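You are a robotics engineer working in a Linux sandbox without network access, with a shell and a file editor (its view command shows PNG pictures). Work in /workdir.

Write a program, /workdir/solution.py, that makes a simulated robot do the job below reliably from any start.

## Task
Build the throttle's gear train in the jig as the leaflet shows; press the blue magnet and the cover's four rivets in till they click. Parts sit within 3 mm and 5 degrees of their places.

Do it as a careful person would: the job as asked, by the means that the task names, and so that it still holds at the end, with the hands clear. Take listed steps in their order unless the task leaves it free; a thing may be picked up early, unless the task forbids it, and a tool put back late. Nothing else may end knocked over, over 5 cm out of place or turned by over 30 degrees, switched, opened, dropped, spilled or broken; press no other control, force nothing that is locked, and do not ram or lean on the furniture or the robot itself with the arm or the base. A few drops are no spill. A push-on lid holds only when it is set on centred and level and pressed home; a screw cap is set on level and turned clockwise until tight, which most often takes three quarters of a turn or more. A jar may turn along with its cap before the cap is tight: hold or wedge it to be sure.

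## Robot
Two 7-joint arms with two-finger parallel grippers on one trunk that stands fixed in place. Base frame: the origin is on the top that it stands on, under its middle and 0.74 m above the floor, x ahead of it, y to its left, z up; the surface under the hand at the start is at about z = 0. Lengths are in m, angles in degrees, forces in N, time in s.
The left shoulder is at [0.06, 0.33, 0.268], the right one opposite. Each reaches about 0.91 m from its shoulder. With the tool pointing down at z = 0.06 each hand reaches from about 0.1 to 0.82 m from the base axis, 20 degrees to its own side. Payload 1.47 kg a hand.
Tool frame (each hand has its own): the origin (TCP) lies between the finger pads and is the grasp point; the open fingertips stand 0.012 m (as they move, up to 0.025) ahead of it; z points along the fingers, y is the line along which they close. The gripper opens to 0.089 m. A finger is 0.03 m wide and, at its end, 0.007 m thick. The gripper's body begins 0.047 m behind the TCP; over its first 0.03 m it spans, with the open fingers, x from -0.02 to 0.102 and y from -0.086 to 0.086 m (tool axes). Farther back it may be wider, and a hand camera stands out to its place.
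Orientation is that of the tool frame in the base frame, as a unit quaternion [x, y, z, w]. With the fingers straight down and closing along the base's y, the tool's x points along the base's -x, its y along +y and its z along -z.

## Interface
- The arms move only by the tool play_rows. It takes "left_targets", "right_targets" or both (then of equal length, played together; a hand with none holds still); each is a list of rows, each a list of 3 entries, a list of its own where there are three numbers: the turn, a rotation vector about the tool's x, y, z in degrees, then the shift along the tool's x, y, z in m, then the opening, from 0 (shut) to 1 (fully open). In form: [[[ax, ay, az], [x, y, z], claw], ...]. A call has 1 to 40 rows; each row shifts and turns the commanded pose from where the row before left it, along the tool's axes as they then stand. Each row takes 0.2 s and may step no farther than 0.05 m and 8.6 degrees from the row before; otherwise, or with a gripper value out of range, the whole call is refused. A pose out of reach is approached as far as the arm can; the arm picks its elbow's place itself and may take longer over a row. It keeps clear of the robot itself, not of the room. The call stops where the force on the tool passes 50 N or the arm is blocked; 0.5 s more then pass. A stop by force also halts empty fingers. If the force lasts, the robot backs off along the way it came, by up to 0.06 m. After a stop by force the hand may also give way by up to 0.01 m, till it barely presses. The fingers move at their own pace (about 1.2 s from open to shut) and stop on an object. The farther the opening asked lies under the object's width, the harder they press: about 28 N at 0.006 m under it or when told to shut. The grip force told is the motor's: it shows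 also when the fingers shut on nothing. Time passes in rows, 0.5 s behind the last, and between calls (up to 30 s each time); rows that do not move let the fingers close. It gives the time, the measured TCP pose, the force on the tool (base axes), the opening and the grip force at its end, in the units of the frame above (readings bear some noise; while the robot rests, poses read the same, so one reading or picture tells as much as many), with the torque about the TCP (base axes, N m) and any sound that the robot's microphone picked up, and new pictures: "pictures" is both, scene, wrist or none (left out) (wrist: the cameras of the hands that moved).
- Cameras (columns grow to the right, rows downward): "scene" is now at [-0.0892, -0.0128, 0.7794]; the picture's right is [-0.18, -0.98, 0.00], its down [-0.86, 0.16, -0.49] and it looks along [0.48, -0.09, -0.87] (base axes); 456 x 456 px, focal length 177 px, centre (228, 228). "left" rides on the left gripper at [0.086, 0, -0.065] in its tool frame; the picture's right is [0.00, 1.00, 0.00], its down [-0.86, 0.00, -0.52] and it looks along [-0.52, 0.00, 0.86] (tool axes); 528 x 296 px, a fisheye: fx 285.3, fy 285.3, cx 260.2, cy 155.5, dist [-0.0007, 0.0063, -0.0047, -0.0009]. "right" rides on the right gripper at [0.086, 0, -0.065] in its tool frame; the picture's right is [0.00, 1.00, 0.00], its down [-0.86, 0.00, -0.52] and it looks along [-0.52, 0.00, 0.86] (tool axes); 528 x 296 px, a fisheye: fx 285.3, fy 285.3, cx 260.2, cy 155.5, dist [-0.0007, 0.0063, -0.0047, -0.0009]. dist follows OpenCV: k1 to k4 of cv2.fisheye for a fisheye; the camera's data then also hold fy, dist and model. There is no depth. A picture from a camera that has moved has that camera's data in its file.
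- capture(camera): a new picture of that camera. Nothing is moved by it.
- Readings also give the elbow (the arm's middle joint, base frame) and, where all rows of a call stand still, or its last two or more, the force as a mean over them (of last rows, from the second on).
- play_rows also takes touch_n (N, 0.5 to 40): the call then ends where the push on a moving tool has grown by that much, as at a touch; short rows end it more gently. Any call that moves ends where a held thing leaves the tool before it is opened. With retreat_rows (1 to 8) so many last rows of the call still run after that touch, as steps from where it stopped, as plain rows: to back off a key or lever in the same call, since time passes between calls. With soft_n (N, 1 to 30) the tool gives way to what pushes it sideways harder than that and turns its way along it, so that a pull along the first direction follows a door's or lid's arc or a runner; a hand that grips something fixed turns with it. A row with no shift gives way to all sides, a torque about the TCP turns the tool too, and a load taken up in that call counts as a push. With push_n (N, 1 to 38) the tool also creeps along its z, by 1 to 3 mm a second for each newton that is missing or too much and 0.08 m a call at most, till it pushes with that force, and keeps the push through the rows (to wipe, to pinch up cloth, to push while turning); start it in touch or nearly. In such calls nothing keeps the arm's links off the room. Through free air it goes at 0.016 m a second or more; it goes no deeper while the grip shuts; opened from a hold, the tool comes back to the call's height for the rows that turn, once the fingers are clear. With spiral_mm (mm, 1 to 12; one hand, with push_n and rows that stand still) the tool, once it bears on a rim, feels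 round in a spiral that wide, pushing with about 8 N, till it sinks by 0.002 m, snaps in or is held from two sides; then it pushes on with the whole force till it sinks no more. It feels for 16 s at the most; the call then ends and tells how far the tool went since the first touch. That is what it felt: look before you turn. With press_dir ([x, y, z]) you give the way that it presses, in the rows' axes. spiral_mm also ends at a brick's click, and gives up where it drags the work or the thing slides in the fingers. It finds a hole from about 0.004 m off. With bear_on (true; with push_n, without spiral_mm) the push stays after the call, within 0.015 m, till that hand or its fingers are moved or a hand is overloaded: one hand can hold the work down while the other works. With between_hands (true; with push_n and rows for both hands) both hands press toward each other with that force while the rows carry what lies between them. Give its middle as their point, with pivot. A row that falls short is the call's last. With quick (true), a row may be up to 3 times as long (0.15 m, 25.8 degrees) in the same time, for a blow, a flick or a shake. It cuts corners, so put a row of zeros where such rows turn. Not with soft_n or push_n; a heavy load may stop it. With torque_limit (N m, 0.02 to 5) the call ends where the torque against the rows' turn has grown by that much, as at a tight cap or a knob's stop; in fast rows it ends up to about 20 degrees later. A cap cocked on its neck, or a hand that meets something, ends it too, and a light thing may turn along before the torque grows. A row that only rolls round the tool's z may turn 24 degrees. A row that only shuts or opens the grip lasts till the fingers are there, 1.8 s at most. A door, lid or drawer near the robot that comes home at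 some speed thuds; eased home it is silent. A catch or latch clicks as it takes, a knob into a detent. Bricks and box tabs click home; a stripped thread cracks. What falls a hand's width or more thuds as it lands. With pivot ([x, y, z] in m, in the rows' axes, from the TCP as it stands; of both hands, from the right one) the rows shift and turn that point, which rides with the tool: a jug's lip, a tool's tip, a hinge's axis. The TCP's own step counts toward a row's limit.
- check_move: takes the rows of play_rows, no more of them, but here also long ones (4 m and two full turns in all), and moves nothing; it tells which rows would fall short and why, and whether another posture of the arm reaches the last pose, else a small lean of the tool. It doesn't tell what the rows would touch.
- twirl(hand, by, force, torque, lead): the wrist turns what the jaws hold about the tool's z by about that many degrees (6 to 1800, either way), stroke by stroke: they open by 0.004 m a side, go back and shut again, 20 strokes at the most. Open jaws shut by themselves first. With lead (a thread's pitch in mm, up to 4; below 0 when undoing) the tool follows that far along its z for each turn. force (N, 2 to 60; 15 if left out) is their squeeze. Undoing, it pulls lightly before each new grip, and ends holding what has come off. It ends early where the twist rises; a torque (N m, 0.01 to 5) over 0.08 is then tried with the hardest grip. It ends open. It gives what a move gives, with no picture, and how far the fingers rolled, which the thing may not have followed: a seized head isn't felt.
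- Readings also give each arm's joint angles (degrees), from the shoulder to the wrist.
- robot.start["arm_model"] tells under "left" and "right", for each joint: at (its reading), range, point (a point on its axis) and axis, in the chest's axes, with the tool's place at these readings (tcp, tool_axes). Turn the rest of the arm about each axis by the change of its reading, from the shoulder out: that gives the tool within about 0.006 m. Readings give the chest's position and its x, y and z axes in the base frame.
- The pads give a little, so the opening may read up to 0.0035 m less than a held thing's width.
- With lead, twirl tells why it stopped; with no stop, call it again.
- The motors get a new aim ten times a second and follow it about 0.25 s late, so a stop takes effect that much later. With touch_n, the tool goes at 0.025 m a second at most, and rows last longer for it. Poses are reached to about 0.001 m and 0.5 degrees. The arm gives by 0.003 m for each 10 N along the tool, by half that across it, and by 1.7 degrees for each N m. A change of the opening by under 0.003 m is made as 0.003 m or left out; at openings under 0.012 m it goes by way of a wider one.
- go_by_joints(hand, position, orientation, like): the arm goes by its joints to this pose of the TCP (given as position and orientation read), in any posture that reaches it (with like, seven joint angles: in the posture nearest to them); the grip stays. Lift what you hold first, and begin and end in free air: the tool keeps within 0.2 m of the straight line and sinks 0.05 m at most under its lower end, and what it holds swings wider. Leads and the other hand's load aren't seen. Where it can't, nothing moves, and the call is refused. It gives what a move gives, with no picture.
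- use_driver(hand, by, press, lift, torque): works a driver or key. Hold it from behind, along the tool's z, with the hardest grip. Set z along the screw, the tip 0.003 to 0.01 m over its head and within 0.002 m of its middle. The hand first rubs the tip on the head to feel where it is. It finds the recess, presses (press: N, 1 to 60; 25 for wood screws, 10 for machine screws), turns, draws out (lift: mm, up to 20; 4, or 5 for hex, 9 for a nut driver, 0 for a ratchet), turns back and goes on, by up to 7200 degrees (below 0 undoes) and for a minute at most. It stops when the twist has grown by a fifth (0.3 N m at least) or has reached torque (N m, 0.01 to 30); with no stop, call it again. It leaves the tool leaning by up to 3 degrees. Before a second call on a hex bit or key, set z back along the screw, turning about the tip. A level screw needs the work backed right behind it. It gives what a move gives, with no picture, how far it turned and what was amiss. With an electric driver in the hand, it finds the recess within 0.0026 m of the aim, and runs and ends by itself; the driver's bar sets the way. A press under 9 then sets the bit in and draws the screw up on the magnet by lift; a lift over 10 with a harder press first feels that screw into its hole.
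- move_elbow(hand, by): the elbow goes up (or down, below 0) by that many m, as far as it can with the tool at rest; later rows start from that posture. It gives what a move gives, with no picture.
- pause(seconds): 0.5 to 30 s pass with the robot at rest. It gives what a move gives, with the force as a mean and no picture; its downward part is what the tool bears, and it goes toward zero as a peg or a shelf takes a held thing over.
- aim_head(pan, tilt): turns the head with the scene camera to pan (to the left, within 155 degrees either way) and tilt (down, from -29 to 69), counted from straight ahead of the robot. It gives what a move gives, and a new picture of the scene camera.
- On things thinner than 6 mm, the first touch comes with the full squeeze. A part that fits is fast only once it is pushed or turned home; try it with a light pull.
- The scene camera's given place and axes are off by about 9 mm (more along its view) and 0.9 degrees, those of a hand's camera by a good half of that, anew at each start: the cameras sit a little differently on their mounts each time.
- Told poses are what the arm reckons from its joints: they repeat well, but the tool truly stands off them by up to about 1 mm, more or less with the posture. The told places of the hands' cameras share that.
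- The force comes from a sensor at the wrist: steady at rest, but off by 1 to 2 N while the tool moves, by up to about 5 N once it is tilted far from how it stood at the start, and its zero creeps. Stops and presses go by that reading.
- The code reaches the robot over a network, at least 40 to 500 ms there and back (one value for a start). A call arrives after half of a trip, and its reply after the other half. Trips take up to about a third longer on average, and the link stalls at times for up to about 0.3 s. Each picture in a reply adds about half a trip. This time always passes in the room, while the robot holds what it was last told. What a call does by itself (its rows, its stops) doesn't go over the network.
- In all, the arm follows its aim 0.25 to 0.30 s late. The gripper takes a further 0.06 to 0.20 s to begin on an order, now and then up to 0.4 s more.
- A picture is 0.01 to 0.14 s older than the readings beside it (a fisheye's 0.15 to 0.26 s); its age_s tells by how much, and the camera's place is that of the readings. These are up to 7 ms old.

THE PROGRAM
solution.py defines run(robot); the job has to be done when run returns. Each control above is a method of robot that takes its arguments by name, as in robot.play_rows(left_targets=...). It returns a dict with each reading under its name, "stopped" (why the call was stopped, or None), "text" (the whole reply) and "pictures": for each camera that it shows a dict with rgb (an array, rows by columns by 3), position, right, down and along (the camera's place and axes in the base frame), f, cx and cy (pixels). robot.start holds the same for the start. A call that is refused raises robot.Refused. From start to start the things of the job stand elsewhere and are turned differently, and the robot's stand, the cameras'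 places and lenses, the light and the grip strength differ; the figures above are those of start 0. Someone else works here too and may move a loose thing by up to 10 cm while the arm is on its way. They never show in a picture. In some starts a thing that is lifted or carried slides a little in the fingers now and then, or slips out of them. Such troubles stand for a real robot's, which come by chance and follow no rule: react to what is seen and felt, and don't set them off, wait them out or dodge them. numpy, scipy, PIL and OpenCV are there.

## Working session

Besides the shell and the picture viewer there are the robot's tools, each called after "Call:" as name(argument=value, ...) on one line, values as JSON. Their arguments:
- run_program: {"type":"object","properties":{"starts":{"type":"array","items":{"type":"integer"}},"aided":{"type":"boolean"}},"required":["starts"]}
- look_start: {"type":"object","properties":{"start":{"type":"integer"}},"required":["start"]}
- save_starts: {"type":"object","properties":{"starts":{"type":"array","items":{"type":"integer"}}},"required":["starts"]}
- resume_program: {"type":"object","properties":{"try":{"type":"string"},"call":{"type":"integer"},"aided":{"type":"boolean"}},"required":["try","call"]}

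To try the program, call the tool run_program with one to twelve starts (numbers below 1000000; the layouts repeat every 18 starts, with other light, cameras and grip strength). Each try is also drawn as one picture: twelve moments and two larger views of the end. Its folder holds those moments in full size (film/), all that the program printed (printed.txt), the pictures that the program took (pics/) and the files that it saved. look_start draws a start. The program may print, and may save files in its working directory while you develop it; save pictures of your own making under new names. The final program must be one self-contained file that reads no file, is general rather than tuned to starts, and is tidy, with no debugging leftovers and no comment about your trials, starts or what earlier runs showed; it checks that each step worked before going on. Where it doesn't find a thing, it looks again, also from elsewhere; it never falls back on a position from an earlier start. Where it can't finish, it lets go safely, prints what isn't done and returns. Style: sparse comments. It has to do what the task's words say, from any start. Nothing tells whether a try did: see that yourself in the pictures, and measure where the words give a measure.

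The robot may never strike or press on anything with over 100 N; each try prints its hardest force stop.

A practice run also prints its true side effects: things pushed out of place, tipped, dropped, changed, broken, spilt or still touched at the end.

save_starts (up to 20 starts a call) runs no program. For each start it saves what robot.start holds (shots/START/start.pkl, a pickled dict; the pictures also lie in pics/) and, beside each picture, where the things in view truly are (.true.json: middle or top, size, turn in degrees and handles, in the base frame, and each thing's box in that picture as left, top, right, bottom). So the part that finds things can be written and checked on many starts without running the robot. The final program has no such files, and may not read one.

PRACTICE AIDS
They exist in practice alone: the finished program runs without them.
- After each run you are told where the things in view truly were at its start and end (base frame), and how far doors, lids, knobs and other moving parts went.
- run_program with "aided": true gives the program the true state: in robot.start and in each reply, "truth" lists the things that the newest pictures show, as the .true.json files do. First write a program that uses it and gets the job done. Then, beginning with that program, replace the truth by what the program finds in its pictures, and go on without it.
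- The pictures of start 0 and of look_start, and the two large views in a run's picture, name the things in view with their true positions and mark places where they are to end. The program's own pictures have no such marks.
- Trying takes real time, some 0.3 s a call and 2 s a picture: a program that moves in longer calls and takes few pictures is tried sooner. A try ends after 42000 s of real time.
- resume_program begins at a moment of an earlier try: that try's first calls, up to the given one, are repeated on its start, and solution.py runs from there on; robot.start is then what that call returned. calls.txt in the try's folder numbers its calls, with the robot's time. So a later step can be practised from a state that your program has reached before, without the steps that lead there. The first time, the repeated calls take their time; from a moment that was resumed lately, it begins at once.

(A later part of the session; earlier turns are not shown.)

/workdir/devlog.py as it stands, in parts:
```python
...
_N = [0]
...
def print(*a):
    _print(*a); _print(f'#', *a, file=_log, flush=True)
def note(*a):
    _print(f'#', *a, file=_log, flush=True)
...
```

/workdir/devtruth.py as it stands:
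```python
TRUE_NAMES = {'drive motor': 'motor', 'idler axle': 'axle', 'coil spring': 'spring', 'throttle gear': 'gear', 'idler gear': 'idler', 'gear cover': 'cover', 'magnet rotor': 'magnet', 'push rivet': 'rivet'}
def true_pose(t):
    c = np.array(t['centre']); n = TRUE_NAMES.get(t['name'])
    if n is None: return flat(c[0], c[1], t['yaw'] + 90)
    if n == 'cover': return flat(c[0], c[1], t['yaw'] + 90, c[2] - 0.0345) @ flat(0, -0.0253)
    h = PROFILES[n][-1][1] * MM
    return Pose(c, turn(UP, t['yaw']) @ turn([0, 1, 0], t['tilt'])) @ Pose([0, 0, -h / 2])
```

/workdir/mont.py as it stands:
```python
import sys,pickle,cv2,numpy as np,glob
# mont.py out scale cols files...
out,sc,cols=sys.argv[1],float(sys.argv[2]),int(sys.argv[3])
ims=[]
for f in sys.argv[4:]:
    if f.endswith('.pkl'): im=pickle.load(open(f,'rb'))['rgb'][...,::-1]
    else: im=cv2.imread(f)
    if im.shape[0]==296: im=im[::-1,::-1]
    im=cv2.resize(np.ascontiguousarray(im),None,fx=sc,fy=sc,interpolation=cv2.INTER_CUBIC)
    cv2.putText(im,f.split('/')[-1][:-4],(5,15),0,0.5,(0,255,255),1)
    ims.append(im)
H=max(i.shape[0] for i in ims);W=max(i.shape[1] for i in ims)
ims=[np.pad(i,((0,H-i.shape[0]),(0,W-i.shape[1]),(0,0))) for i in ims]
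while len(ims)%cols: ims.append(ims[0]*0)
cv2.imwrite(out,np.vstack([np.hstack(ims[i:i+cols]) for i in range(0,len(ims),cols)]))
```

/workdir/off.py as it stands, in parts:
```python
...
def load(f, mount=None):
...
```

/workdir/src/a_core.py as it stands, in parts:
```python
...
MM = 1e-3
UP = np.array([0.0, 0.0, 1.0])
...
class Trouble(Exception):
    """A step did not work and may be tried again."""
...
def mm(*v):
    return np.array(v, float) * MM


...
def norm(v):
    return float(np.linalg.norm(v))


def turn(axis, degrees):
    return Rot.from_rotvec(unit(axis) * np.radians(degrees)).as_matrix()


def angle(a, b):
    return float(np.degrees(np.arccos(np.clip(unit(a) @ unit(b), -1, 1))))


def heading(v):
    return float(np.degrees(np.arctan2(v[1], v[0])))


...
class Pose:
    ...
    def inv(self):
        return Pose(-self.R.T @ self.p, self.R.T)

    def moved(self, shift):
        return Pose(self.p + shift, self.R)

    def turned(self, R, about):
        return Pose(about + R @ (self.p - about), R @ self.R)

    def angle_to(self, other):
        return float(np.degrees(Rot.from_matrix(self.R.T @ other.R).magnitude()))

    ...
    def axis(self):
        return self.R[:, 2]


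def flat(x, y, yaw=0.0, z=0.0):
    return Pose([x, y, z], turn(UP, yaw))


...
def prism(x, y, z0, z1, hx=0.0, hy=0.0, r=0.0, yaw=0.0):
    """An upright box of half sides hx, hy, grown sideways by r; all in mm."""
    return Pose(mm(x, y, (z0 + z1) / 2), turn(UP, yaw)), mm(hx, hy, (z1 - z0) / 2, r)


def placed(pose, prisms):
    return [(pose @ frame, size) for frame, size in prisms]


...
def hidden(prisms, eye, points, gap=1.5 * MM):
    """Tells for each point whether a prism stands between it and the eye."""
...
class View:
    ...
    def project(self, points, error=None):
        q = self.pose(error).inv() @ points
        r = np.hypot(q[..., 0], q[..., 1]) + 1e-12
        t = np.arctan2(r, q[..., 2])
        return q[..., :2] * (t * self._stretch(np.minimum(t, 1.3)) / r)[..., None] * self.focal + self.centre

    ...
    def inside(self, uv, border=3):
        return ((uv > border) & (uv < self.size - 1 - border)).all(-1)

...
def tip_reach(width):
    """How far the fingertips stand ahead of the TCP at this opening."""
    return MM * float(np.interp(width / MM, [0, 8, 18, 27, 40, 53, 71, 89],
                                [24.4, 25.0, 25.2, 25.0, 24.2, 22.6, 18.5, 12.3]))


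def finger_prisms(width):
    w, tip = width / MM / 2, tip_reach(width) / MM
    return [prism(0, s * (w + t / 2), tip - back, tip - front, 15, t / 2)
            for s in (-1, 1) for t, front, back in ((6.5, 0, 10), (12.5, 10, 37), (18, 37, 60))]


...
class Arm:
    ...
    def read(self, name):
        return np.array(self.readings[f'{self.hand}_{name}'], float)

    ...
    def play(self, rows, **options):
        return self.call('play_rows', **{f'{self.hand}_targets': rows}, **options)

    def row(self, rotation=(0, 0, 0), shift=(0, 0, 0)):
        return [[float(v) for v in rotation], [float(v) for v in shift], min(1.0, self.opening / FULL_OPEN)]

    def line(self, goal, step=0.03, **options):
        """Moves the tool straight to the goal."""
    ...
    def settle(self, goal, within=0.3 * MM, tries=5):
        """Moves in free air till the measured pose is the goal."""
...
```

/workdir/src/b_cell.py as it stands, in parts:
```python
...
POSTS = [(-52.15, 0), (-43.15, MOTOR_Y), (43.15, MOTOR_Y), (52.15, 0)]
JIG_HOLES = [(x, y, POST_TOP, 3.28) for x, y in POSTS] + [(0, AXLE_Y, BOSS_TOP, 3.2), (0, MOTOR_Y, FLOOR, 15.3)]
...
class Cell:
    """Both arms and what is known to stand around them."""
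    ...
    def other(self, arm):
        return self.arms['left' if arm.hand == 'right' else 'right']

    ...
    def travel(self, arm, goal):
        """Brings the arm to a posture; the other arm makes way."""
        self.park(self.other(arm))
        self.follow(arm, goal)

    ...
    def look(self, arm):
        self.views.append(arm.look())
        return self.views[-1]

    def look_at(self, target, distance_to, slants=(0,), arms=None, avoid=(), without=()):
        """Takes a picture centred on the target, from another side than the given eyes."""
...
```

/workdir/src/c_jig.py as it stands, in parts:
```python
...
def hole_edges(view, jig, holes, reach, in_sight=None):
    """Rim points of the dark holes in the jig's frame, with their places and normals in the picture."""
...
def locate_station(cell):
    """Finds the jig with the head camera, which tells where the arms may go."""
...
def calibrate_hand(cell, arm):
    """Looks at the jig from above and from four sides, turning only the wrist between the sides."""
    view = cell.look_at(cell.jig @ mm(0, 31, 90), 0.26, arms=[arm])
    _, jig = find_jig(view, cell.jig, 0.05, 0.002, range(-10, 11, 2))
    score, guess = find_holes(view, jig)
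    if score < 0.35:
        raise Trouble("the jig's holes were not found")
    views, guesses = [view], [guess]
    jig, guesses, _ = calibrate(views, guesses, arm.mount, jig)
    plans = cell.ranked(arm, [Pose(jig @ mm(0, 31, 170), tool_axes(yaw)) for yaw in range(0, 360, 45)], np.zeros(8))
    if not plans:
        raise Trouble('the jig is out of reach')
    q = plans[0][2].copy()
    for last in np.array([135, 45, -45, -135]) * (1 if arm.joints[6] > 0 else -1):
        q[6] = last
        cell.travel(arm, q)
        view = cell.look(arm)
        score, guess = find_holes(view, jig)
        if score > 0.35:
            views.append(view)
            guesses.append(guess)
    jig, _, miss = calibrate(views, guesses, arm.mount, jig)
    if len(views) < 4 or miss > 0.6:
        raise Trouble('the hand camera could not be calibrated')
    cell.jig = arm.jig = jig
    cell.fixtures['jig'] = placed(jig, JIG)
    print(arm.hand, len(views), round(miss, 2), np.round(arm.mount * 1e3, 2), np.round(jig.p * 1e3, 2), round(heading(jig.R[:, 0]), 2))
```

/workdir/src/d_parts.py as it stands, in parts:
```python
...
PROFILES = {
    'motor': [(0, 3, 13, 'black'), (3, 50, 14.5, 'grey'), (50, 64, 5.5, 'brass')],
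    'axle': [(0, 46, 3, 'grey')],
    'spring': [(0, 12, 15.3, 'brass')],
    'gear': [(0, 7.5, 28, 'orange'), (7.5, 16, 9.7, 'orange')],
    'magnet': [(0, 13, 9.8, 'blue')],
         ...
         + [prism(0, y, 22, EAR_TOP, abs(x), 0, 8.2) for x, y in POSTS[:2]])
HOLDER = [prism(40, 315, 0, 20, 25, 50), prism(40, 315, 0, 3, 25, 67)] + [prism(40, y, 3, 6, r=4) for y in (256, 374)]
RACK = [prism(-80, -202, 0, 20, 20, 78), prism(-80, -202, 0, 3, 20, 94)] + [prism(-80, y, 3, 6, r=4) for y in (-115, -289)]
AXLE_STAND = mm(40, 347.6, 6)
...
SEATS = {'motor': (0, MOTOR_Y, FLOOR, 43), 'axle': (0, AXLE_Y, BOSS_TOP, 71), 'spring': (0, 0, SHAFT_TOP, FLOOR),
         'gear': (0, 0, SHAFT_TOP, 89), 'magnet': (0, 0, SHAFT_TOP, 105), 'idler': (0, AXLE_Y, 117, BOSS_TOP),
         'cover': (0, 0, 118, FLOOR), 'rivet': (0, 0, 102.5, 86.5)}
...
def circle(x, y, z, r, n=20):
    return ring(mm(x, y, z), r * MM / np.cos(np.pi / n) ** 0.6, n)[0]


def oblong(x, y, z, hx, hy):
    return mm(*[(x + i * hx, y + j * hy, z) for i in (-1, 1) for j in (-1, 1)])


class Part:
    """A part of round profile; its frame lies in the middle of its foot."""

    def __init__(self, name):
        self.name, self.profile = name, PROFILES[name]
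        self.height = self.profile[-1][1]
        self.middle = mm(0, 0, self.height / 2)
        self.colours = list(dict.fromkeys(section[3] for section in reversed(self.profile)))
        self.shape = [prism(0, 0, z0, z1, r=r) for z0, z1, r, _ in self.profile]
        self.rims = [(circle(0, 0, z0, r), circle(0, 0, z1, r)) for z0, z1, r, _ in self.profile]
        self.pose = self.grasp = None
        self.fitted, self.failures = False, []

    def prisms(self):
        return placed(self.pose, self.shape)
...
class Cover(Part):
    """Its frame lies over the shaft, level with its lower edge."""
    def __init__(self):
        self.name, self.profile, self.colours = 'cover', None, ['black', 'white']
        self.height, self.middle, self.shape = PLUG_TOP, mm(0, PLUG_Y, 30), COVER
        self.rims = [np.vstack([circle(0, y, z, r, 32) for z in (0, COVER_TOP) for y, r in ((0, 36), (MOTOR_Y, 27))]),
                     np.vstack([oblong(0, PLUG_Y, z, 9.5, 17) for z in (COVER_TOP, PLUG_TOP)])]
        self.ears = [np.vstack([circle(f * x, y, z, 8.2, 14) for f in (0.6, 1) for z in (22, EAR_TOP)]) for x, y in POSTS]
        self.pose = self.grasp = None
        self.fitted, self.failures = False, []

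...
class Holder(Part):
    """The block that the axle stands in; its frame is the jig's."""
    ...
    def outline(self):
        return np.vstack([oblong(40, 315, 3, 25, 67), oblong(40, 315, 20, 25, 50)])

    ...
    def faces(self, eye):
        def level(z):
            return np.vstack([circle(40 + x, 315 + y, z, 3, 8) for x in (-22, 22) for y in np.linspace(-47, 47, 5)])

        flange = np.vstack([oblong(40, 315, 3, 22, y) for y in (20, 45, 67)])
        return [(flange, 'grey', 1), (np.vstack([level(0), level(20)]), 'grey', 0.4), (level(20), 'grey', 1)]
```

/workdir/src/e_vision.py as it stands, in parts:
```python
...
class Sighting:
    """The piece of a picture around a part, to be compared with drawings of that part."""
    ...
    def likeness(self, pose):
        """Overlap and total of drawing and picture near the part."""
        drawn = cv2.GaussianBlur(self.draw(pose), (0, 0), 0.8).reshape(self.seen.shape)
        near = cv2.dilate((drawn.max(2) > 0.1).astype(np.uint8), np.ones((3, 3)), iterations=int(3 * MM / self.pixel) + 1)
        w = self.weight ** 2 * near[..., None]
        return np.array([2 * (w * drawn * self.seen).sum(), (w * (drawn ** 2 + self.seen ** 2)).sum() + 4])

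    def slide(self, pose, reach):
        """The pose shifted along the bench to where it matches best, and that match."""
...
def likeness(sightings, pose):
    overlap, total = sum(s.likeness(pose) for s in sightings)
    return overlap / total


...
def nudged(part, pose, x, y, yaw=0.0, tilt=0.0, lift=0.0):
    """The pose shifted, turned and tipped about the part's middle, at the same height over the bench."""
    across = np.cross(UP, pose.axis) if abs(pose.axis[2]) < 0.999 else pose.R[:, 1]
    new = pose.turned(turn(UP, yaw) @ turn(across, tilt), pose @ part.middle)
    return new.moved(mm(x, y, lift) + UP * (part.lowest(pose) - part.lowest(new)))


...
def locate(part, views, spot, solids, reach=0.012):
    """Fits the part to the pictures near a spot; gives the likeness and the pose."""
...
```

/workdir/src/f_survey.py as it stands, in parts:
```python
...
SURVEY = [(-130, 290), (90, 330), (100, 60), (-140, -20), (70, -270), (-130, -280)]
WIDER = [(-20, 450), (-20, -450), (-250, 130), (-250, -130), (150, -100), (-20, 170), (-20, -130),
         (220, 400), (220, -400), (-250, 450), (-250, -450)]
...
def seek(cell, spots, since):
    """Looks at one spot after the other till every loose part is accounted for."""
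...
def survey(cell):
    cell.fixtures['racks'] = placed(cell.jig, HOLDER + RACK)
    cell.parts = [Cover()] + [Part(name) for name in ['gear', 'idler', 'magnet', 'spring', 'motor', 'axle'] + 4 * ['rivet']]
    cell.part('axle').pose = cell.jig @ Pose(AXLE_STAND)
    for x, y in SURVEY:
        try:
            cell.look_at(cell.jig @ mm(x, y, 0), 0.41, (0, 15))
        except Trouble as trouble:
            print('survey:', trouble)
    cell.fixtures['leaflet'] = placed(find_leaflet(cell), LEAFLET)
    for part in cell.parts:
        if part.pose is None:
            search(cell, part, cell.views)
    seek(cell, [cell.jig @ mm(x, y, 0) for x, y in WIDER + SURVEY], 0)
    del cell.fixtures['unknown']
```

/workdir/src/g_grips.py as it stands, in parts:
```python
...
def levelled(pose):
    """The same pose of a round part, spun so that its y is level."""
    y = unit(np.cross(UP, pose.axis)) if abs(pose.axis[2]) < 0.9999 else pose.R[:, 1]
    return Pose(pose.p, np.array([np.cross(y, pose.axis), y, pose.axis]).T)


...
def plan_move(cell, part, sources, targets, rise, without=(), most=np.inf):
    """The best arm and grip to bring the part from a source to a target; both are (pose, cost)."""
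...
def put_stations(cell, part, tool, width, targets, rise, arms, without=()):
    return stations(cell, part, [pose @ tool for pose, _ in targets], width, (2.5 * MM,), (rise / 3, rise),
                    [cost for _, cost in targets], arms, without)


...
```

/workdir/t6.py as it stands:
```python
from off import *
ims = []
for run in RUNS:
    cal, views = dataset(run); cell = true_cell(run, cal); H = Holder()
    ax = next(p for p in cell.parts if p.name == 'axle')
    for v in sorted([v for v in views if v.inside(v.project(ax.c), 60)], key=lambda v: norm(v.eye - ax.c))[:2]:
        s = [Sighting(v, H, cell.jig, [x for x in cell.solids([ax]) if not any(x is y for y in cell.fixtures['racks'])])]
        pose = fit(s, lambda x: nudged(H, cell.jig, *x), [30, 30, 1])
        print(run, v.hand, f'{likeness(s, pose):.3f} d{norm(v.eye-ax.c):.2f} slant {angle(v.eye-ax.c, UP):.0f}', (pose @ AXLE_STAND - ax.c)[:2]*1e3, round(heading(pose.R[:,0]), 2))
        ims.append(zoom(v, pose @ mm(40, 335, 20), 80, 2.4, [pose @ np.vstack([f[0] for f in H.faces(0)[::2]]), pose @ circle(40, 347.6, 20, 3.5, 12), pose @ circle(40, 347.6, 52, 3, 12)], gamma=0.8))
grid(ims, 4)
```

View /workdir/start0/pics/000_scene.png

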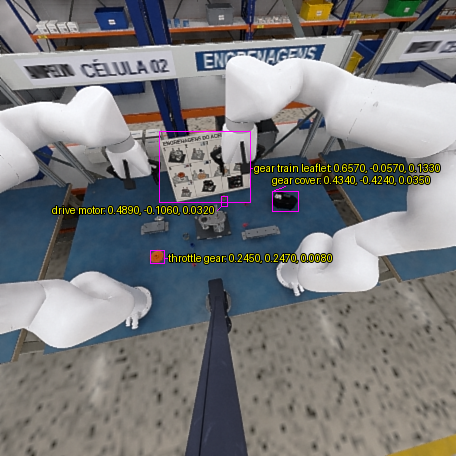

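```bash
cd /workdir && ls runs/011_start119 | head -70; ls v | head -50; cat ex5.py; cat runs/011_start119/calls.txt | head -20
```

```text
cal.pkl
calls.txt
film
film.png
log.txt
pics
printed.txt
solution.py
v_004_calibrate_hand.pkl
v_006_calibrate_hand.pkl
v_008_calibrate_hand.pkl
v_010_calibrate_hand.pkl
v_012_calibrate_hand.pkl
v_014_run.pkl
v_016_run.pkl
v_018_run.pkl
v_022_calibrate_hand.pkl
v_024_calibrate_hand.pkl
v_026_calibrate_hand.pkl
v_028_calibrate_hand.pkl
v_030_calibrate_hand.pkl
v_032_run.pkl
v_034_run.pkl
v_036_run.pkl
v_038_close.pkl
v_040_close.pkl
v_042_close.pkl
v_044_close.pkl
v_046_close.pkl
v_048_close.pkl
v_050_close.pkl
v_052_close.pkl
v_054_close.pkl
v_056_close.pkl
v_060_close.pkl
v_065_close.pkl
v_067_close.pkl
v_069_close.pkl
v_071_close.pkl
v_073_close.pkl
v_080_close.pkl
v_082_close.pkl
a.png
a.txt
b.png
b.txt
c.png
d.png
m.png
m2.png
scenes0.png
scenes1.png
t3.txt
x6.npy
def run(robot):
    cell = Cell(robot)
    locate_station(cell)
    known = {}
    def learn():
        for t in cell.readings.get('truth', []): known[t['name'], tuple(np.round(t['centre'], 2))] = t
    learn()
    for h, spots in (('left', [(-130, 290), (90, 330), (100, 60)]), ('right', [(-140, -20), (70, -270), (-130, -280)])):
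        arm = cell.arms[h]
        calibrate_hand(cell, arm)
        for x, y in spots:
            try: cell.look_at(cell.jig @ mm(x, y, 0), 0.41, (0, 15), [arm]); learn()
            except Trouble as e: print('survey', x, y, e)
    pickle.dump(dict(mount={h: a.mount for h, a in cell.arms.items()}, jig={h: (a.jig.p, a.jig.R) for h, a in cell.arms.items()}, truth=list(known.values())), open('cal.pkl', 'wb'))
    del cell.fixtures['unknown']
    cell.fixtures['racks'] = placed(cell.jig, HOLDER + RACK)
    for t in known.values():
        if t['name'] in TRUE_NAMES:
            p = Part(TRUE_NAMES[t['name']]); p.pose = true_pose(t); p.c = np.array(t['centre']); cell.parts.append(p)
        else: cell.fixtures['leaflet'] = placed(true_pose(t), LEAFLET)
    def close(p):
        try:
            d = 0.22 if p.name == 'cover' else 0.17
            v = cell.look_at(p.c, d, (0, 20), without=[p])
            cell.look_at(p.c, d, (40, 25), [a for a in cell.arms.values() if a.mount is v.mount], [v.eye], [p])
        except Trouble as e: print(p.name, e)
    for p in sorted(cell.parts, key=lambda p: p.c[1]): close(p)
1 2.6 s go_by_joints
2 4.9 s go_by_joints
3 8.0 s go_by_joints
4 8.1 s capture
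5 10.6 s go_by_joints
6 10.7 s capture
7 14.0 s go_by_joints
8 14.2 s capture
9 17.6 s go_by_joints
10 17.8 s capture
11 21.1 s go_by_joints
12 21.2 s capture
13 25.5 s go_by_joints
14 25.7 s capture
15 27.4 s go_by_joints
16 27.6 s capture
17 29.4 s go_by_joints
18 29.6 s capture
19 32.4 s go_by_joints
20 34.5 s go_by_joints
```

```bash
cd /workdir && python3 mont.py v/m.png 1.5 2 runs/011_start119/v_004_calibrate_hand.pkl runs/011_start119/v_006_calibrate_hand.pkl runs/011_start119/v_008_calibrate_hand.pkl runs/011_start119/v_018_run.pkl runs/011_start119/v_016_run.pkl runs/011_start119/v_032_run.pkl; head -12 runs/011_start119/log.txt
```

```text
1 t2.6 cpu1 r swing_to<follow<park<travel  {'like': [-16.8, -16.23, 6.85, 110.57, -0.95, 85.75, -69.9]} p [445.0, -400.7, 368.1] F [0.4, 0.4, 0.1] w 88.7 g 0.2 ('J', [-15.0, -16.0, 5.0, 110.0, -2.0, 86.0, -69.0]) 
2 t4.9 cpu1 r swing_to<follow<park<travel  {'like': [-59.99, -40.45, 0.0, 131.74, -0.0, 88.71, 0.01]} p [194.5, -564.1, 347.7] F [0.4, 0.0, 0.0] w 88.7 g 0.0 ('J', [-58.0, -41.0, -1.0, 132.0, -1.0, 88.0, 1.0]) 
3 t8.0 cpu1 l swing_to<follow<travel<look_at  {'like': [77.93, -43.35, 0.43, 152.46, -29.27, 82.59, 115.09]} p [217.7, 137.7, 249.6] F [-0.1, 0.2, -0.1] w 88.7 g 0.1 ('J', [76.0, -43.0, 2.0, 153.0, -29.0, 82.0, 114.0]) 
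4 t8.0 cpu1 l look<look_at<calibrate_hand<run   p [217.7, 137.7, 249.6] F [-0.1, 0.2, -0.1] w 88.7 g None  taken
5 t10.6 cpu2 l swing_to<follow<travel<calibrate_hand  {'like': [45.92, -33.11, -0.08, 156.76, -0.06, 56.36, 135.0]} p [260.5, 123.9, 170.4] F [0.0, -0.1, 0.1] w 88.7 g 0.0 ('J', [43.0, -33.0, 2.0, 157.0, 2.0, 57.0, 134.0]) 
6 t10.6 cpu2 l look<calibrate_hand<run<<module>   p [260.5, 123.9, 170.4] F [0.0, -0.1, 0.1] w 88.7 g None  taken
7 t14.0 cpu2 l swing_to<follow<travel<calibrate_hand  {'like': [45.92, -33.11, -0.08, 156.76, -0.06, 56.36, 45.0]} p [260.7, 122.9, 170.3] F [-0.1, 0.1, -0.2] w 88.7 g 0.0 ('J', [47.0, -33.0, -1.0, 157.0, -1.0, 56.0, 46.0]) 
8 t14.0 cpu2 l look<calibrate_hand<run<<module>   p [260.7, 122.9, 170.3] F [-0.1, 0.1, -0.2] w 88.7 g None  taken
9 t17.6 cpu3 l swing_to<follow<travel<calibrate_hand  {'like': [45.92, -33.11, -0.08, 156.76, -0.06, 56.36, -45.0]} p [260.6, 123.0, 170.1] F [-0.2, -0.2, -0.1] w 88.7 g 0.0 ('J', [47.0, -33.0, -1.0, 157.0, -1.0, 56.0, -44.0]) 
10 t17.6 cpu3 l look<calibrate_hand<run<<module>   p [260.6, 123.0, 170.1] F [-0.2, -0.2, -0.1] w 88.7 g None  taken
11 t21.1 cpu3 l swing_to<follow<travel<calibrate_hand  {'like': [45.92, -33.11, -0.08, 156.76, -0.06, 56.36, -135.0]} p [260.7, 123.0, 170.0] F [0.0, 0.1, -0.2] w 88.7 g 0.0 ('J', [47.0, -33.0, -1.0, 157.0, -0.0, 56.0, -135.0]) 
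12 t21.1 cpu3 l look<calibrate_hand<run<<module>   p [260.7, 123.0, 170.0] F [0.0, 0.1, -0.2] w 88.7 g None  taken
```

View /workdir/v/m.png

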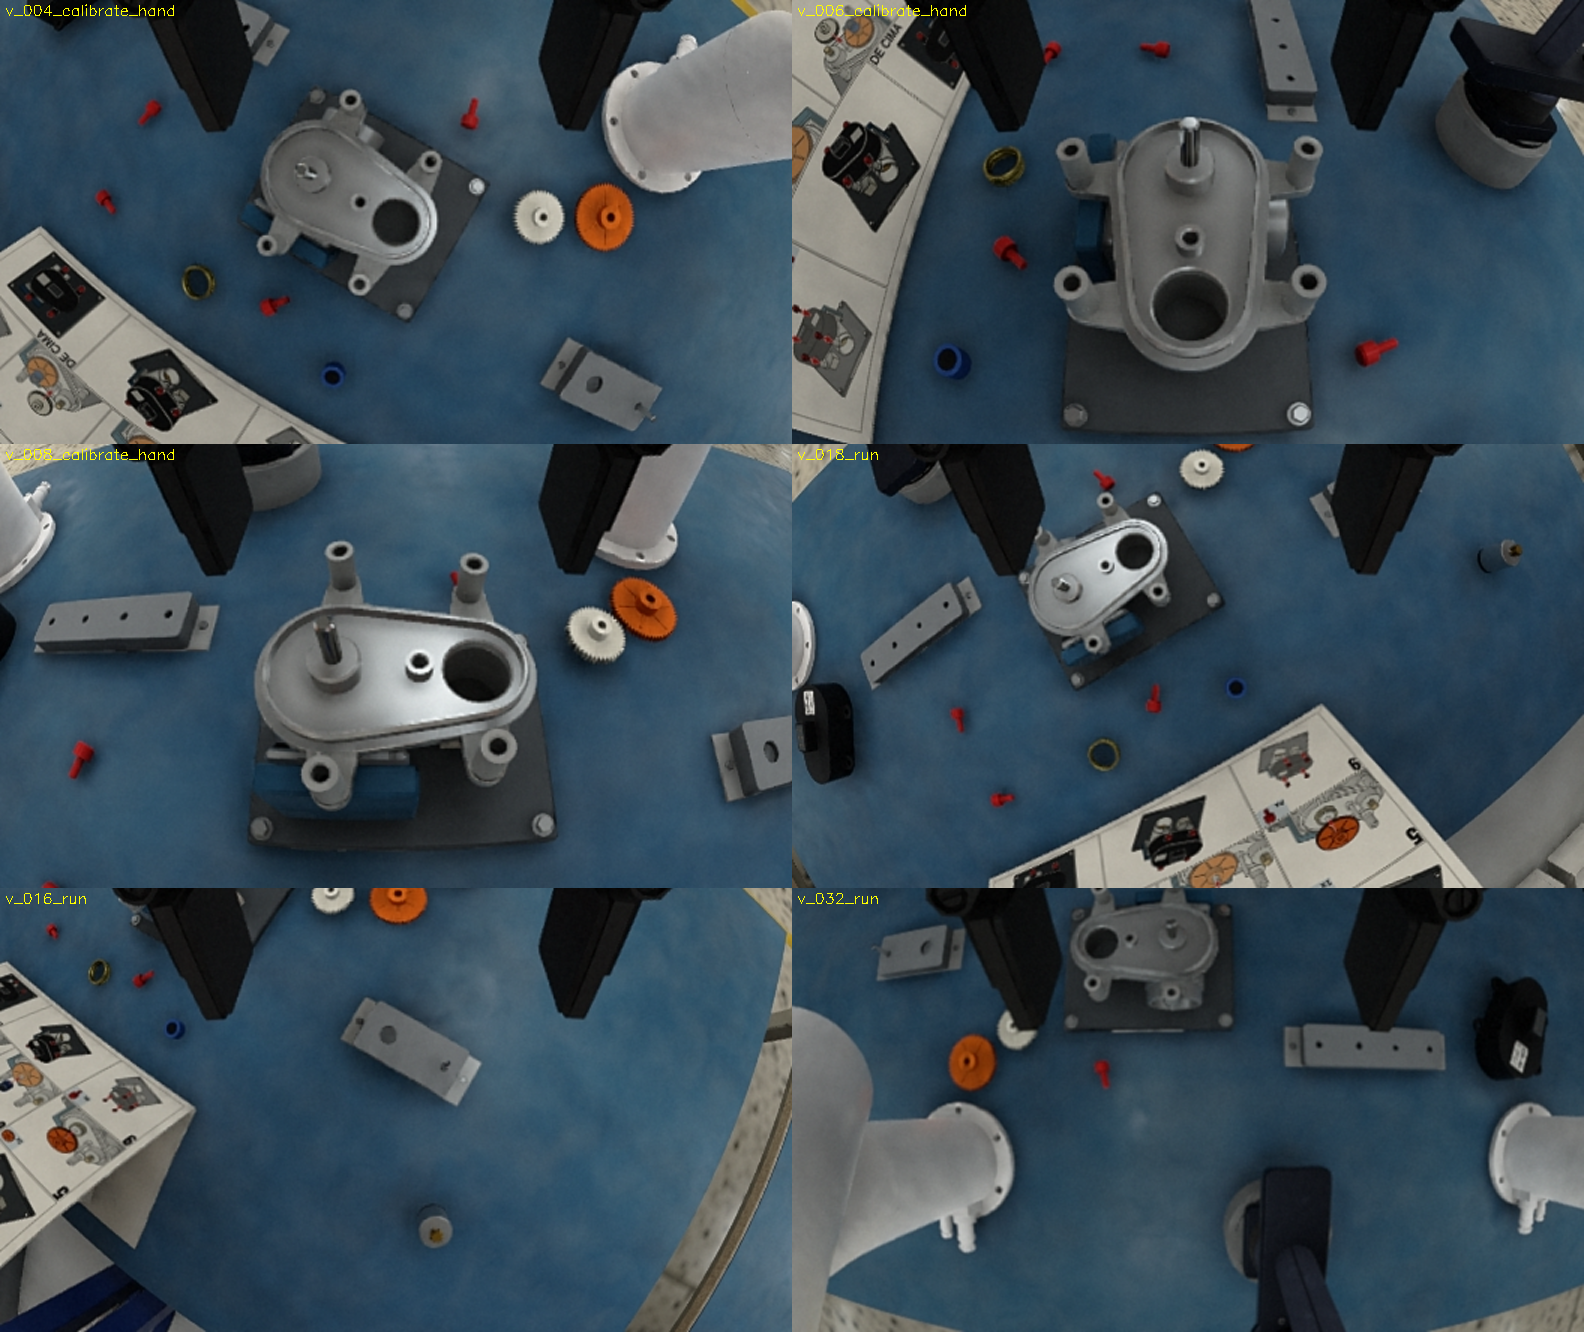

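```bash
cd /workdir && python3 - <<'E'
import re
s=open('src/d_parts.py').read()
s=s.replace("HOLDER = [prism(40, 315, 0, 20, 25, 50), prism(40, 315, 0, 3, 25, 67)] + [prism(40, y, 3, 6, r=4) for y in (256, 374)]",
"HOLDER = [prism(40, 312.6, 0, 20, 25, 50), prism(40, 312.6, 0, 3, 25, 67)] + [prism(40, y, 3, 6, r=4) for y in (254, 371)]")
s=s.replace("oblong(40, 315, 3, 25, 67), oblong(40, 315, 20, 25, 50)","oblong(40, 312.6, 3, 25, 67), oblong(40, 312.6, 20, 25, 50)")
s=s.replace("circle(40 + x, 315 + y","circle(40 + x, 312.6 + y").replace("oblong(40, 315, 3, 22, y)","oblong(40, 312.6, 3, 22, y)")
open('src/d_parts.py','w').write(s)
s=open('src/c_jig.py').read()
s=s[:s.index("    print(arm.hand, len(views)")]
open('src/c_jig.py','w').write(s)
s=open('src/b_cell.py').read()
s=s.replace("""        self.views.append(arm.look())
        return self.views[-1]
""","""        self.views.append(arm.look())
        self.views[-1].arm = arm
        return self.views[-1]
""")
open('src/b_cell.py','w').write(s)
E
python3 t6.py
cat > src/h_handling.py <<'E'
# ---------------------------------------------------------------- taking and putting

def review(cell, view):
    """Forgets where a loose part lay if the picture shows that it is gone."""
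    for part in cell.parts:
        if part.pose is None or part.fitted or part.racked:
            continue
        middle = part.pose @ part.middle
        if norm(middle - view.eye) < 0.4 and view.inside(view.project(middle), 15):
            sighting = Sighting(view, part, part.pose, cell.solids([part]))
            if sighting.share > 0.6 and likeness([sighting], sighting.slide(part.pose, 0.006)[1]) < 0.35:
                print(f'the {part.name} is no longer where it was')
                part.lose(middle)


def find_lost(cell):
    for part in cell.parts:
        if part.pose is None and part.grasp is None:
            near = [part.last_seen * [1, 1, 0] + mm(x, y, 0) for x, y in ((0, 0), (0, 0), (-90, 0), (90, 0))]
            if not seek(cell, near + [cell.jig @ mm(x, y, 0) for x, y in SURVEY + WIDER], len(cell.views)):
                raise Trouble('a part is nowhere to be seen')


def holder_in(cell, view):
    """The axle's pose from a picture of its holder."""
    holder, axle = Holder(), cell.part('axle')
    pose = Pose(R=cell.jig.R).moved(axle.pose.p - cell.jig.R @ AXLE_STAND)
    solids = [solid for solid in cell.solids([axle]) if not any(solid is own for own in cell.fixtures['racks'])]
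    sightings = [Sighting(view, holder, pose, solids)]
    found = fit(sightings, lambda x: nudged(holder, pose, *x), [30, 30, 1])
    return likeness(sightings, found), found @ Pose(AXLE_STAND)


def inspect(cell, part):
    """Measures a loose part from close by and from two sides."""
    for _ in range(3):
        find_lost(cell)
        spot, away = part.pose @ part.middle, 0.17 if part.profile else 0.22
        views = [cell.look_at(spot, away, (0, 20), without=[part])]
        if part.racked:
            score, pose = holder_in(cell, views[0])
        else:
            views.append(cell.look_at(spot, away, (40, 25), [views[0].arm], [views[0].eye], [part]))
            solids = cell.solids([part])
            score, pose = locate(part, views, spot, solids)
            sightings = [Sighting(view, part, pose, solids) for view in views]
            score = min([score] + [likeness([s], pose) for s in sightings if s.share > 0.4])
        note('inspect', part.name, round(score, 2), versus(cell, part, pose))
        if score > 0.55:
            part.pose = levelled(pose) if part.profile else pose
            review(cell, views[-1])
            if all(other.pose is not None for other in cell.parts):
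                return
        else:
            part.lose(spot)
    raise Trouble(f'the {part.name} could not be measured')


def hold_width(arm, grip):
    return abs(arm.width - grip.width + 1.5 * MM) < 3 * MM


def see_held(cell, arm, view, spreads):
    """Measures how the held part sits between the pads."""
    part, grasp = arm.held, arm.held.grasp
    pads = UP * (tip_reach(arm.width) - 4 * MM)

    def vary(x):
        return view.tool @ grasp.turned(turn([0, 1, 0], x[3]), pads).moved(x[:3] * MM)

    sightings = [Sighting(view, part, view.tool @ grasp, cell.solids())]
    pose = fit(sightings, vary, spreads)
    new = view.tool.inv() @ pose
    note('held', part.name, round(likeness(sightings, pose), 2), round(sightings[0].share, 2), np.round((new @ part.middle - grasp @ part.middle) / MM, 2), round(new.angle_to(grasp), 1))
    return likeness(sightings, pose), new


def take(cell, part, plan):
    arm, grip = plan.arm, plan.grip
    if abs(arm.width - plan.opening) > 2 * MM:
        arm.grip(plan.opening)
    cell.travel(arm, plan.posture)
    view = cell.look(arm)
    if not part.racked:
        sightings, rough = [Sighting(view, part, part.pose, cell.solids([part]))], part.pose
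        pose = fit(sightings, lambda x: nudged(part, rough, *x), [1.5, 1.5, 1])
        note('hover', part.name, round(likeness(sightings, pose), 2), round(sightings[0].share, 2), np.round((pose.p - rough.p) / MM, 2), versus(cell, part, pose))
        if sightings[0].share > 0.3:
            if likeness(sightings, pose) < 0.5:
                part.lose(rough @ part.middle)
                raise Trouble(f'the {part.name} is no longer where it was')
            part.pose = pose
    tool = part.pose @ flat(0, 0, plan.spin) @ grip.tool
    arm.settle(tool.moved(UP * 0.035), MM)
    if arm.line(tool, 0.005, touch_n=6)['stopped']:
        raise Trouble('the fingers met something')
    arm.settle(tool, 0.5 * MM, 3)
    arm.grip(max(0.0, grip.width - 8 * MM))
    if not hold_width(arm, grip):
        raise Trouble(f'the {part.name} is not between the fingers')
    grasp = arm.pose.inv() @ part.pose @ flat(0, 0, plan.spin)
    part.grasp = Pose(grasp.p * [1, 0, 1] + grip.tool.inv().p * [0, 1, 0], grip.tool.R.T)
    arm.held, part.pose, part.racked = part, None, False
    arm.line(arm.aim.moved(UP * HOVER), 0.01)
    _, part.grasp = see_held(cell, arm, cell.look(arm), [30, 0.3, 0.3, 0.3])


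def see_jig(cell, arm, view):
    """The jig's pose as this picture has it, which cancels the arm's own error in this posture."""
    jig = arm.jig
    covered = {'motor': 5, 'axle': 4}
    holes = [hole for k, hole in enumerate(JIG_HOLES) if not any(p.fitted and covered.get(p.name) == k for p in cell.parts)]
    held = placed(view.tool @ arm.held.grasp, arm.held.shape) if arm.held else []
    fitted = [solid for part in cell.parts if part.fitted for solid in part.prisms()]

    def in_sight(points):
        return ~hidden(held + fitted + placed(view.tool, [(f, s + mm(2, 2, 2, 0)) for f, s in finger_prisms(view.width)]), view.eye, points)

    def unpack(x):
        return jig @ flat(x[0] * MM, x[1] * MM, x[3], x[2] * MM)

    x = np.zeros(4)
    for reach in (6, 2):
        points, uv, normal = hole_edges(view, unpack(x), holes, reach, in_sight)
        if len(points) < 15:
            return jig
        out = least_squares(lambda x: np.r_[((view.project(unpack(x) @ points) - uv) * normal).sum(1) * 0.6, x / [2, 2, 0.7, 0.4]], x,
                          loss='soft_l1', f_scale=0.3)
        x = out.x
    note('jig', len(points), np.round(x, 2), round(float(np.median(np.abs(out.fun))) / 0.6, 2))
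    return unpack(x)
E
cat > devstate.py <<'E'
_TR = {}
def versus(cell, part, pose):
    c = pose @ (part.middle if part.profile else mm(0, 25.3, 34.5))
    T = [t for t in cell.readings.get('truth') or [] if TRUE_NAMES.get(t['name']) == part.name]
    if not T: return f'at {np.round(c / MM, 1)} tilt {angle(pose.axis, UP):.0f}'
    t = min(T, key=lambda t: norm(np.array(t['centre']) - c))
    return f"err {np.round((c - t['centre']) / MM, 1)} tilt {angle(pose.axis, UP):.0f}/{t['tilt']} yaw {heading(pose.axis if abs(pose.axis[2]) < 0.99 else pose.R[:, 0]):.0f}/{t['yaw']}"
def truth_in_jig(cell, name):
    return [(np.round(cell.jig.inv() @ np.array(t['centre']) / MM, 1).tolist(), t['tilt'], t['yaw']) for t in cell.readings.get('truth') or [] if TRUE_NAMES.get(t['name']) == name]
def _enc(o):
    if isinstance(o, Pose): return ('Pose', o.p, o.R)
    if isinstance(o, (list, tuple)): return type(o)(_enc(v) for v in o)
    if isinstance(o, dict): return {k: _enc(v) for k, v in o.items()}
    return o
def _dec(o):
    if isinstance(o, tuple) and len(o) == 3 and isinstance(o[0], str) and o[0] == 'Pose': return Pose(o[1], o[2])
    if isinstance(o, (list, tuple)): return type(o)(_dec(v) for v in o)
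    if isinstance(o, dict): return {k: _dec(v) for k, v in o.items()}
    return o
_KEYS = ('pose', 'grasp', 'fitted', 'failures', 'racked', 'last_seen', 'dropped', 'pressed', 'seat', 'moves')
def save_state(cell, label):
    d = dict(jig=cell.jig, fixtures=cell.fixtures, arms={h: dict(mount=a.mount, jig=a.jig, aim=a.aim, opening=a.opening, parking=a.parking, held=cell.parts.index(a.held) if a.held else None) for h, a in cell.arms.items()},
             parts=[(p.name, {k: getattr(p, k) for k in _KEYS if hasattr(p, k)}) for p in cell.parts], n=_N[0])
    pickle.dump(_enc(d), open(f's_{_N[0]:03d}.pkl', 'wb')); note('STATE', _N[0], label)
def load_state(robot, path):
    d = _dec(pickle.load(open(path, 'rb'))); cell = Cell(robot); cell.jig, cell.fixtures = d['jig'], d['fixtures']; _N[0] = d['n']
    for name, attrs in d['parts']:
        p = Cover() if name == 'cover' else Part(name); p.__dict__.update(attrs); cell.parts.append(p)
    for h, a in d['arms'].items():
        cell.arms[h].__dict__.update(a); cell.arms[h].held = None if a['held'] is None else cell.parts[a['held']]
    return cell
E
python3 - <<'E'
s=open('/workdir/src/d_parts.py').read()
s=s.replace("""    def __init__(self, name):
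        self.name, self.profile = name, PROFILES[name]
        self.height = self.profile[-1][1]""","""    pose = grasp = last_seen = None
    fitted = racked = False

    def __init__(self, name):
        self.name, self.profile, self.failures = name, PROFILES[name], []
        self.height = self.profile[-1][1]""")
s=s.replace("""        self.pose = self.grasp = None
        self.fitted, self.failures = False, []

    def prisms(self):""","""
    def lose(self, near):
        self.pose = self.grasp = None
        self.last_seen, self.racked = near, False

    def prisms(self):""")
s=s.replace("""        self.pose = self.grasp = None
        self.fitted, self.failures = False, []
""","")
s=s.replace("self.name, self.profile, self.colours = 'cover', None, ['black', 'white']","self.name, self.profile, self.colours, self.failures = 'cover', None, ['black', 'white'], []")
open('/workdir/src/d_parts.py','w').write(s)
s=open('/workdir/src/f_survey.py').read()
s=s.replace("""    cell.part('axle').pose = cell.jig @ Pose(AXLE_STAND)
""","""    axle = cell.part('axle')
    axle.pose, axle.racked = cell.jig @ Pose(AXLE_STAND), True
""")
open('/workdir/src/f_survey.py','w').write(s)
E
cat > ex7.py <<'E'
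def seat_targets(cell, part, jig):
    x, y, entry, home = SEATS[part.name]
    up = {'rivet': 9, 'magnet': 3, 'motor': 2}.get(part.name, 0)
    spots = [(x, y)] if part.name != 'rivet' else [(x, y) for x, y in POSTS if not any(p.fitted and p.name == 'rivet' and norm((jig.inv() @ p.pose.p - mm(x, y, 0))[:2]) < 0.01 for p in cell.parts)]
    return [(jig @ Pose(mm(x, y, home + up)) @ flat(0, 0, s), 0) for x, y in spots for s in (SPINS if part.profile else [0])], (entry - home - up + 14) * MM

def put(cell, arm, part, grip):
    x, y, entry, home = SEATS[part.name]
    targets, rise = seat_targets(cell, part, arm.jig)
    _, k, posture, opening = put_stations(cell, part, part.grasp.inv(), grip.width, targets, rise, [arm])[arm]
    cell.travel(arm, posture)
    view = cell.look(arm)
    jig = see_jig(cell, arm, view)
    see_held(cell, arm, view, [30, 0.3, 0.3, 0.3])
    seat = jig @ arm.jig.inv() @ targets[k][0]
    def foot(): return np.round(jig.inv() @ (arm.pose @ part.grasp.p) / MM, 2)
    at = lambda z: seat.moved(UP * (jig.p[2] + z * MM - seat.p[2])) @ part.grasp.inv()
    arm.settle(at(entry + 4))
    note('above', foot()); save_state(cell, 'above ' + part.name)
    low = home + (9 if part.name == 'rivet' else -3)
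    arm.line(at(low), 0.0015, touch_n=4)
    note('down', foot())
    if foot()[2] > entry - 3:
        arm.play([arm.row()] * 3, push_n=9, spiral_mm=5, press_dir=(arm.pose.R.T @ -UP).tolist())
        arm.aim = arm.pose
        note('spiral', foot())
    cell.look(arm); note('truth', truth_in_jig(cell, part.name))
    arm.grip(opening)
    part.pose, part.grasp, part.fitted, arm.held = seat, None, True, None
    arm.line(arm.pose.moved(UP * 0.04), 0.01)
    cell.look(arm); note('truth', truth_in_jig(cell, part.name))

def run(robot):
    cell = Cell(robot)
    locate_station(cell)
    for arm in cell.arms.values(): calibrate_hand(cell, arm)
    survey(cell)
    for p in cell.parts: note(p.name, p.pose is not None and versus(cell, p, p.pose))
    for name in ['motor', 'axle', 'spring', 'gear', 'magnet', 'idler', 'cover']:
        save_state(cell, name)
        part = cell.part(name)
        inspect(cell, part)
        targets, rise = seat_targets(cell, part, cell.jig)
        plan = plan_move(cell, part, [(part.pose, 0)], targets, rise, most=5.9)
        note('plan', plan.arm.hand, plan.grip.name, round(plan.cost, 1), np.round(plan.grip.tool.p / MM, 1), plan.opening)
        take(cell, part, plan)
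        put(cell, plan.arm, part, plan.grip)
E
./build.sh devlog.py devtruth.py devstate.py ex7.py
```

```text
011_start108 right 0.990 d0.18 slant 1 [ 0.63 -0.05] -0.04
011_start108 right 0.978 d0.18 slant 40 [ 1.24 -0.75] -1.3
011_start112 right 0.985 d0.16 slant 3 [-0.77 -0.49] 0.36
011_start112 left 0.969 d0.38 slant 7 [ 2.03 -0.1 ] -0.43
011_start118 right 0.973 d0.17 slant 1 [-1.38 -0.65] 45.92
011_start118 right 0.962 d0.17 slant 39 [0.64 0.35] 45.49
011_start119 right 0.981 d0.18 slant 1 [-0.25 -0.41] 0.73
011_start119 left 0.981 d0.39 slant 7 [0.54 0.75] 0.4
011_start121 right 0.982 d0.17 slant 1 [-1.46  0.65] 0.72
011_start121 right 0.959 d0.17 slant 39 [-2.35 -0.89] 0.04
011_start122 left 0.980 d0.16 slant 23 [ 0.77 -1.84] -0.44
011_start122 left 0.972 d0.16 slant 44 [ 0.74 -1.62] 0.29
```

Call:
run_program(starts=[6], aided=true)

```text
start 6: the program crashed; ended at 188 s after 95 calls; force stops 0; side effects: none; picture: runs/013_start6/film.png
truly, at the start (base frame, m): drive motor middle [0.304, 0.415, 0.032], turned 172.0 degrees; idler axle middle [0.4, 0.345, 0.029], turned -90.0 degrees; coil spring middle [0.321, 0.266, 0.006], turned -63.0 degrees; throttle gear middle [0.231, 0.226, 0.008], turned 176.0 degrees; idler gear middle [0.184, 0.094, 0.014], turned -130.0 degrees; gear cover middle [0.397, -0.183, 0.035], turned -70.0 degrees; magnet rotor middle [0.35, 0.127, 0.007], turned -92.0 degrees; push rivet middle [0.389, 0.177, 0.007], turned 165.0 degrees; push rivet middle [0.24, -0.348, 0.007], turned -145.0 degrees; push rivet middle [0.246, 0.027, 0.007], turned 30.0 degrees; push rivet middle [0.328, -0.296, 0.007], turned -129.0 degrees; gear train leaflet middle [0.641, 0.115, 0.133], turned -101.0 degrees
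truly, at the end (base frame, m): drive motor middle [0.304, 0.415, 0.032], turned 172.0 degrees; idler axle middle [0.4, 0.345, 0.029], turned -90.0 degrees; coil spring middle [0.321, 0.266, 0.006], turned -63.0 degrees; throttle gear middle [0.231, 0.226, 0.008], turned 176.0 degrees; idler gear middle [0.184, 0.094, 0.014], turned -130.0 degrees; gear cover middle [0.397, -0.183, 0.035], turned -70.0 degrees; magnet rotor middle [0.35, 0.127, 0.007], turned -92.0 degrees; push rivet middle [0.389, 0.177, 0.007], turned 165.0 degrees; push rivet middle [0.24, -0.348, 0.007], turned -145.0 degrees; push rivet middle [0.246, 0.027, 0.007], turned 30.0 degrees; push rivet middle [0.328, -0.296, 0.007], turned -129.0 degrees
Traceback (most recent call last):
  File "solution.py", line 1670, in run
    inspect(cell, part)
    ~~~~~~~^^^^^^^^^^^^
  File "solution.py", line 1459, in inspect
    find_lost(cell)
    ~~~~~~~~~^^^^^^
  File "solution.py", line 1441, in find_lost
    near = [part.last_seen * [1, 1, 0] + mm(x, y, 0) for x, y in ((0, 0), (0, 0), (-90, 0), (90, 0))]
            ~~~~~~~~~~~~~~~^~~~~~~~~~~
TypeError: can't multiply sequence by non-int of type 'NoneType'
```

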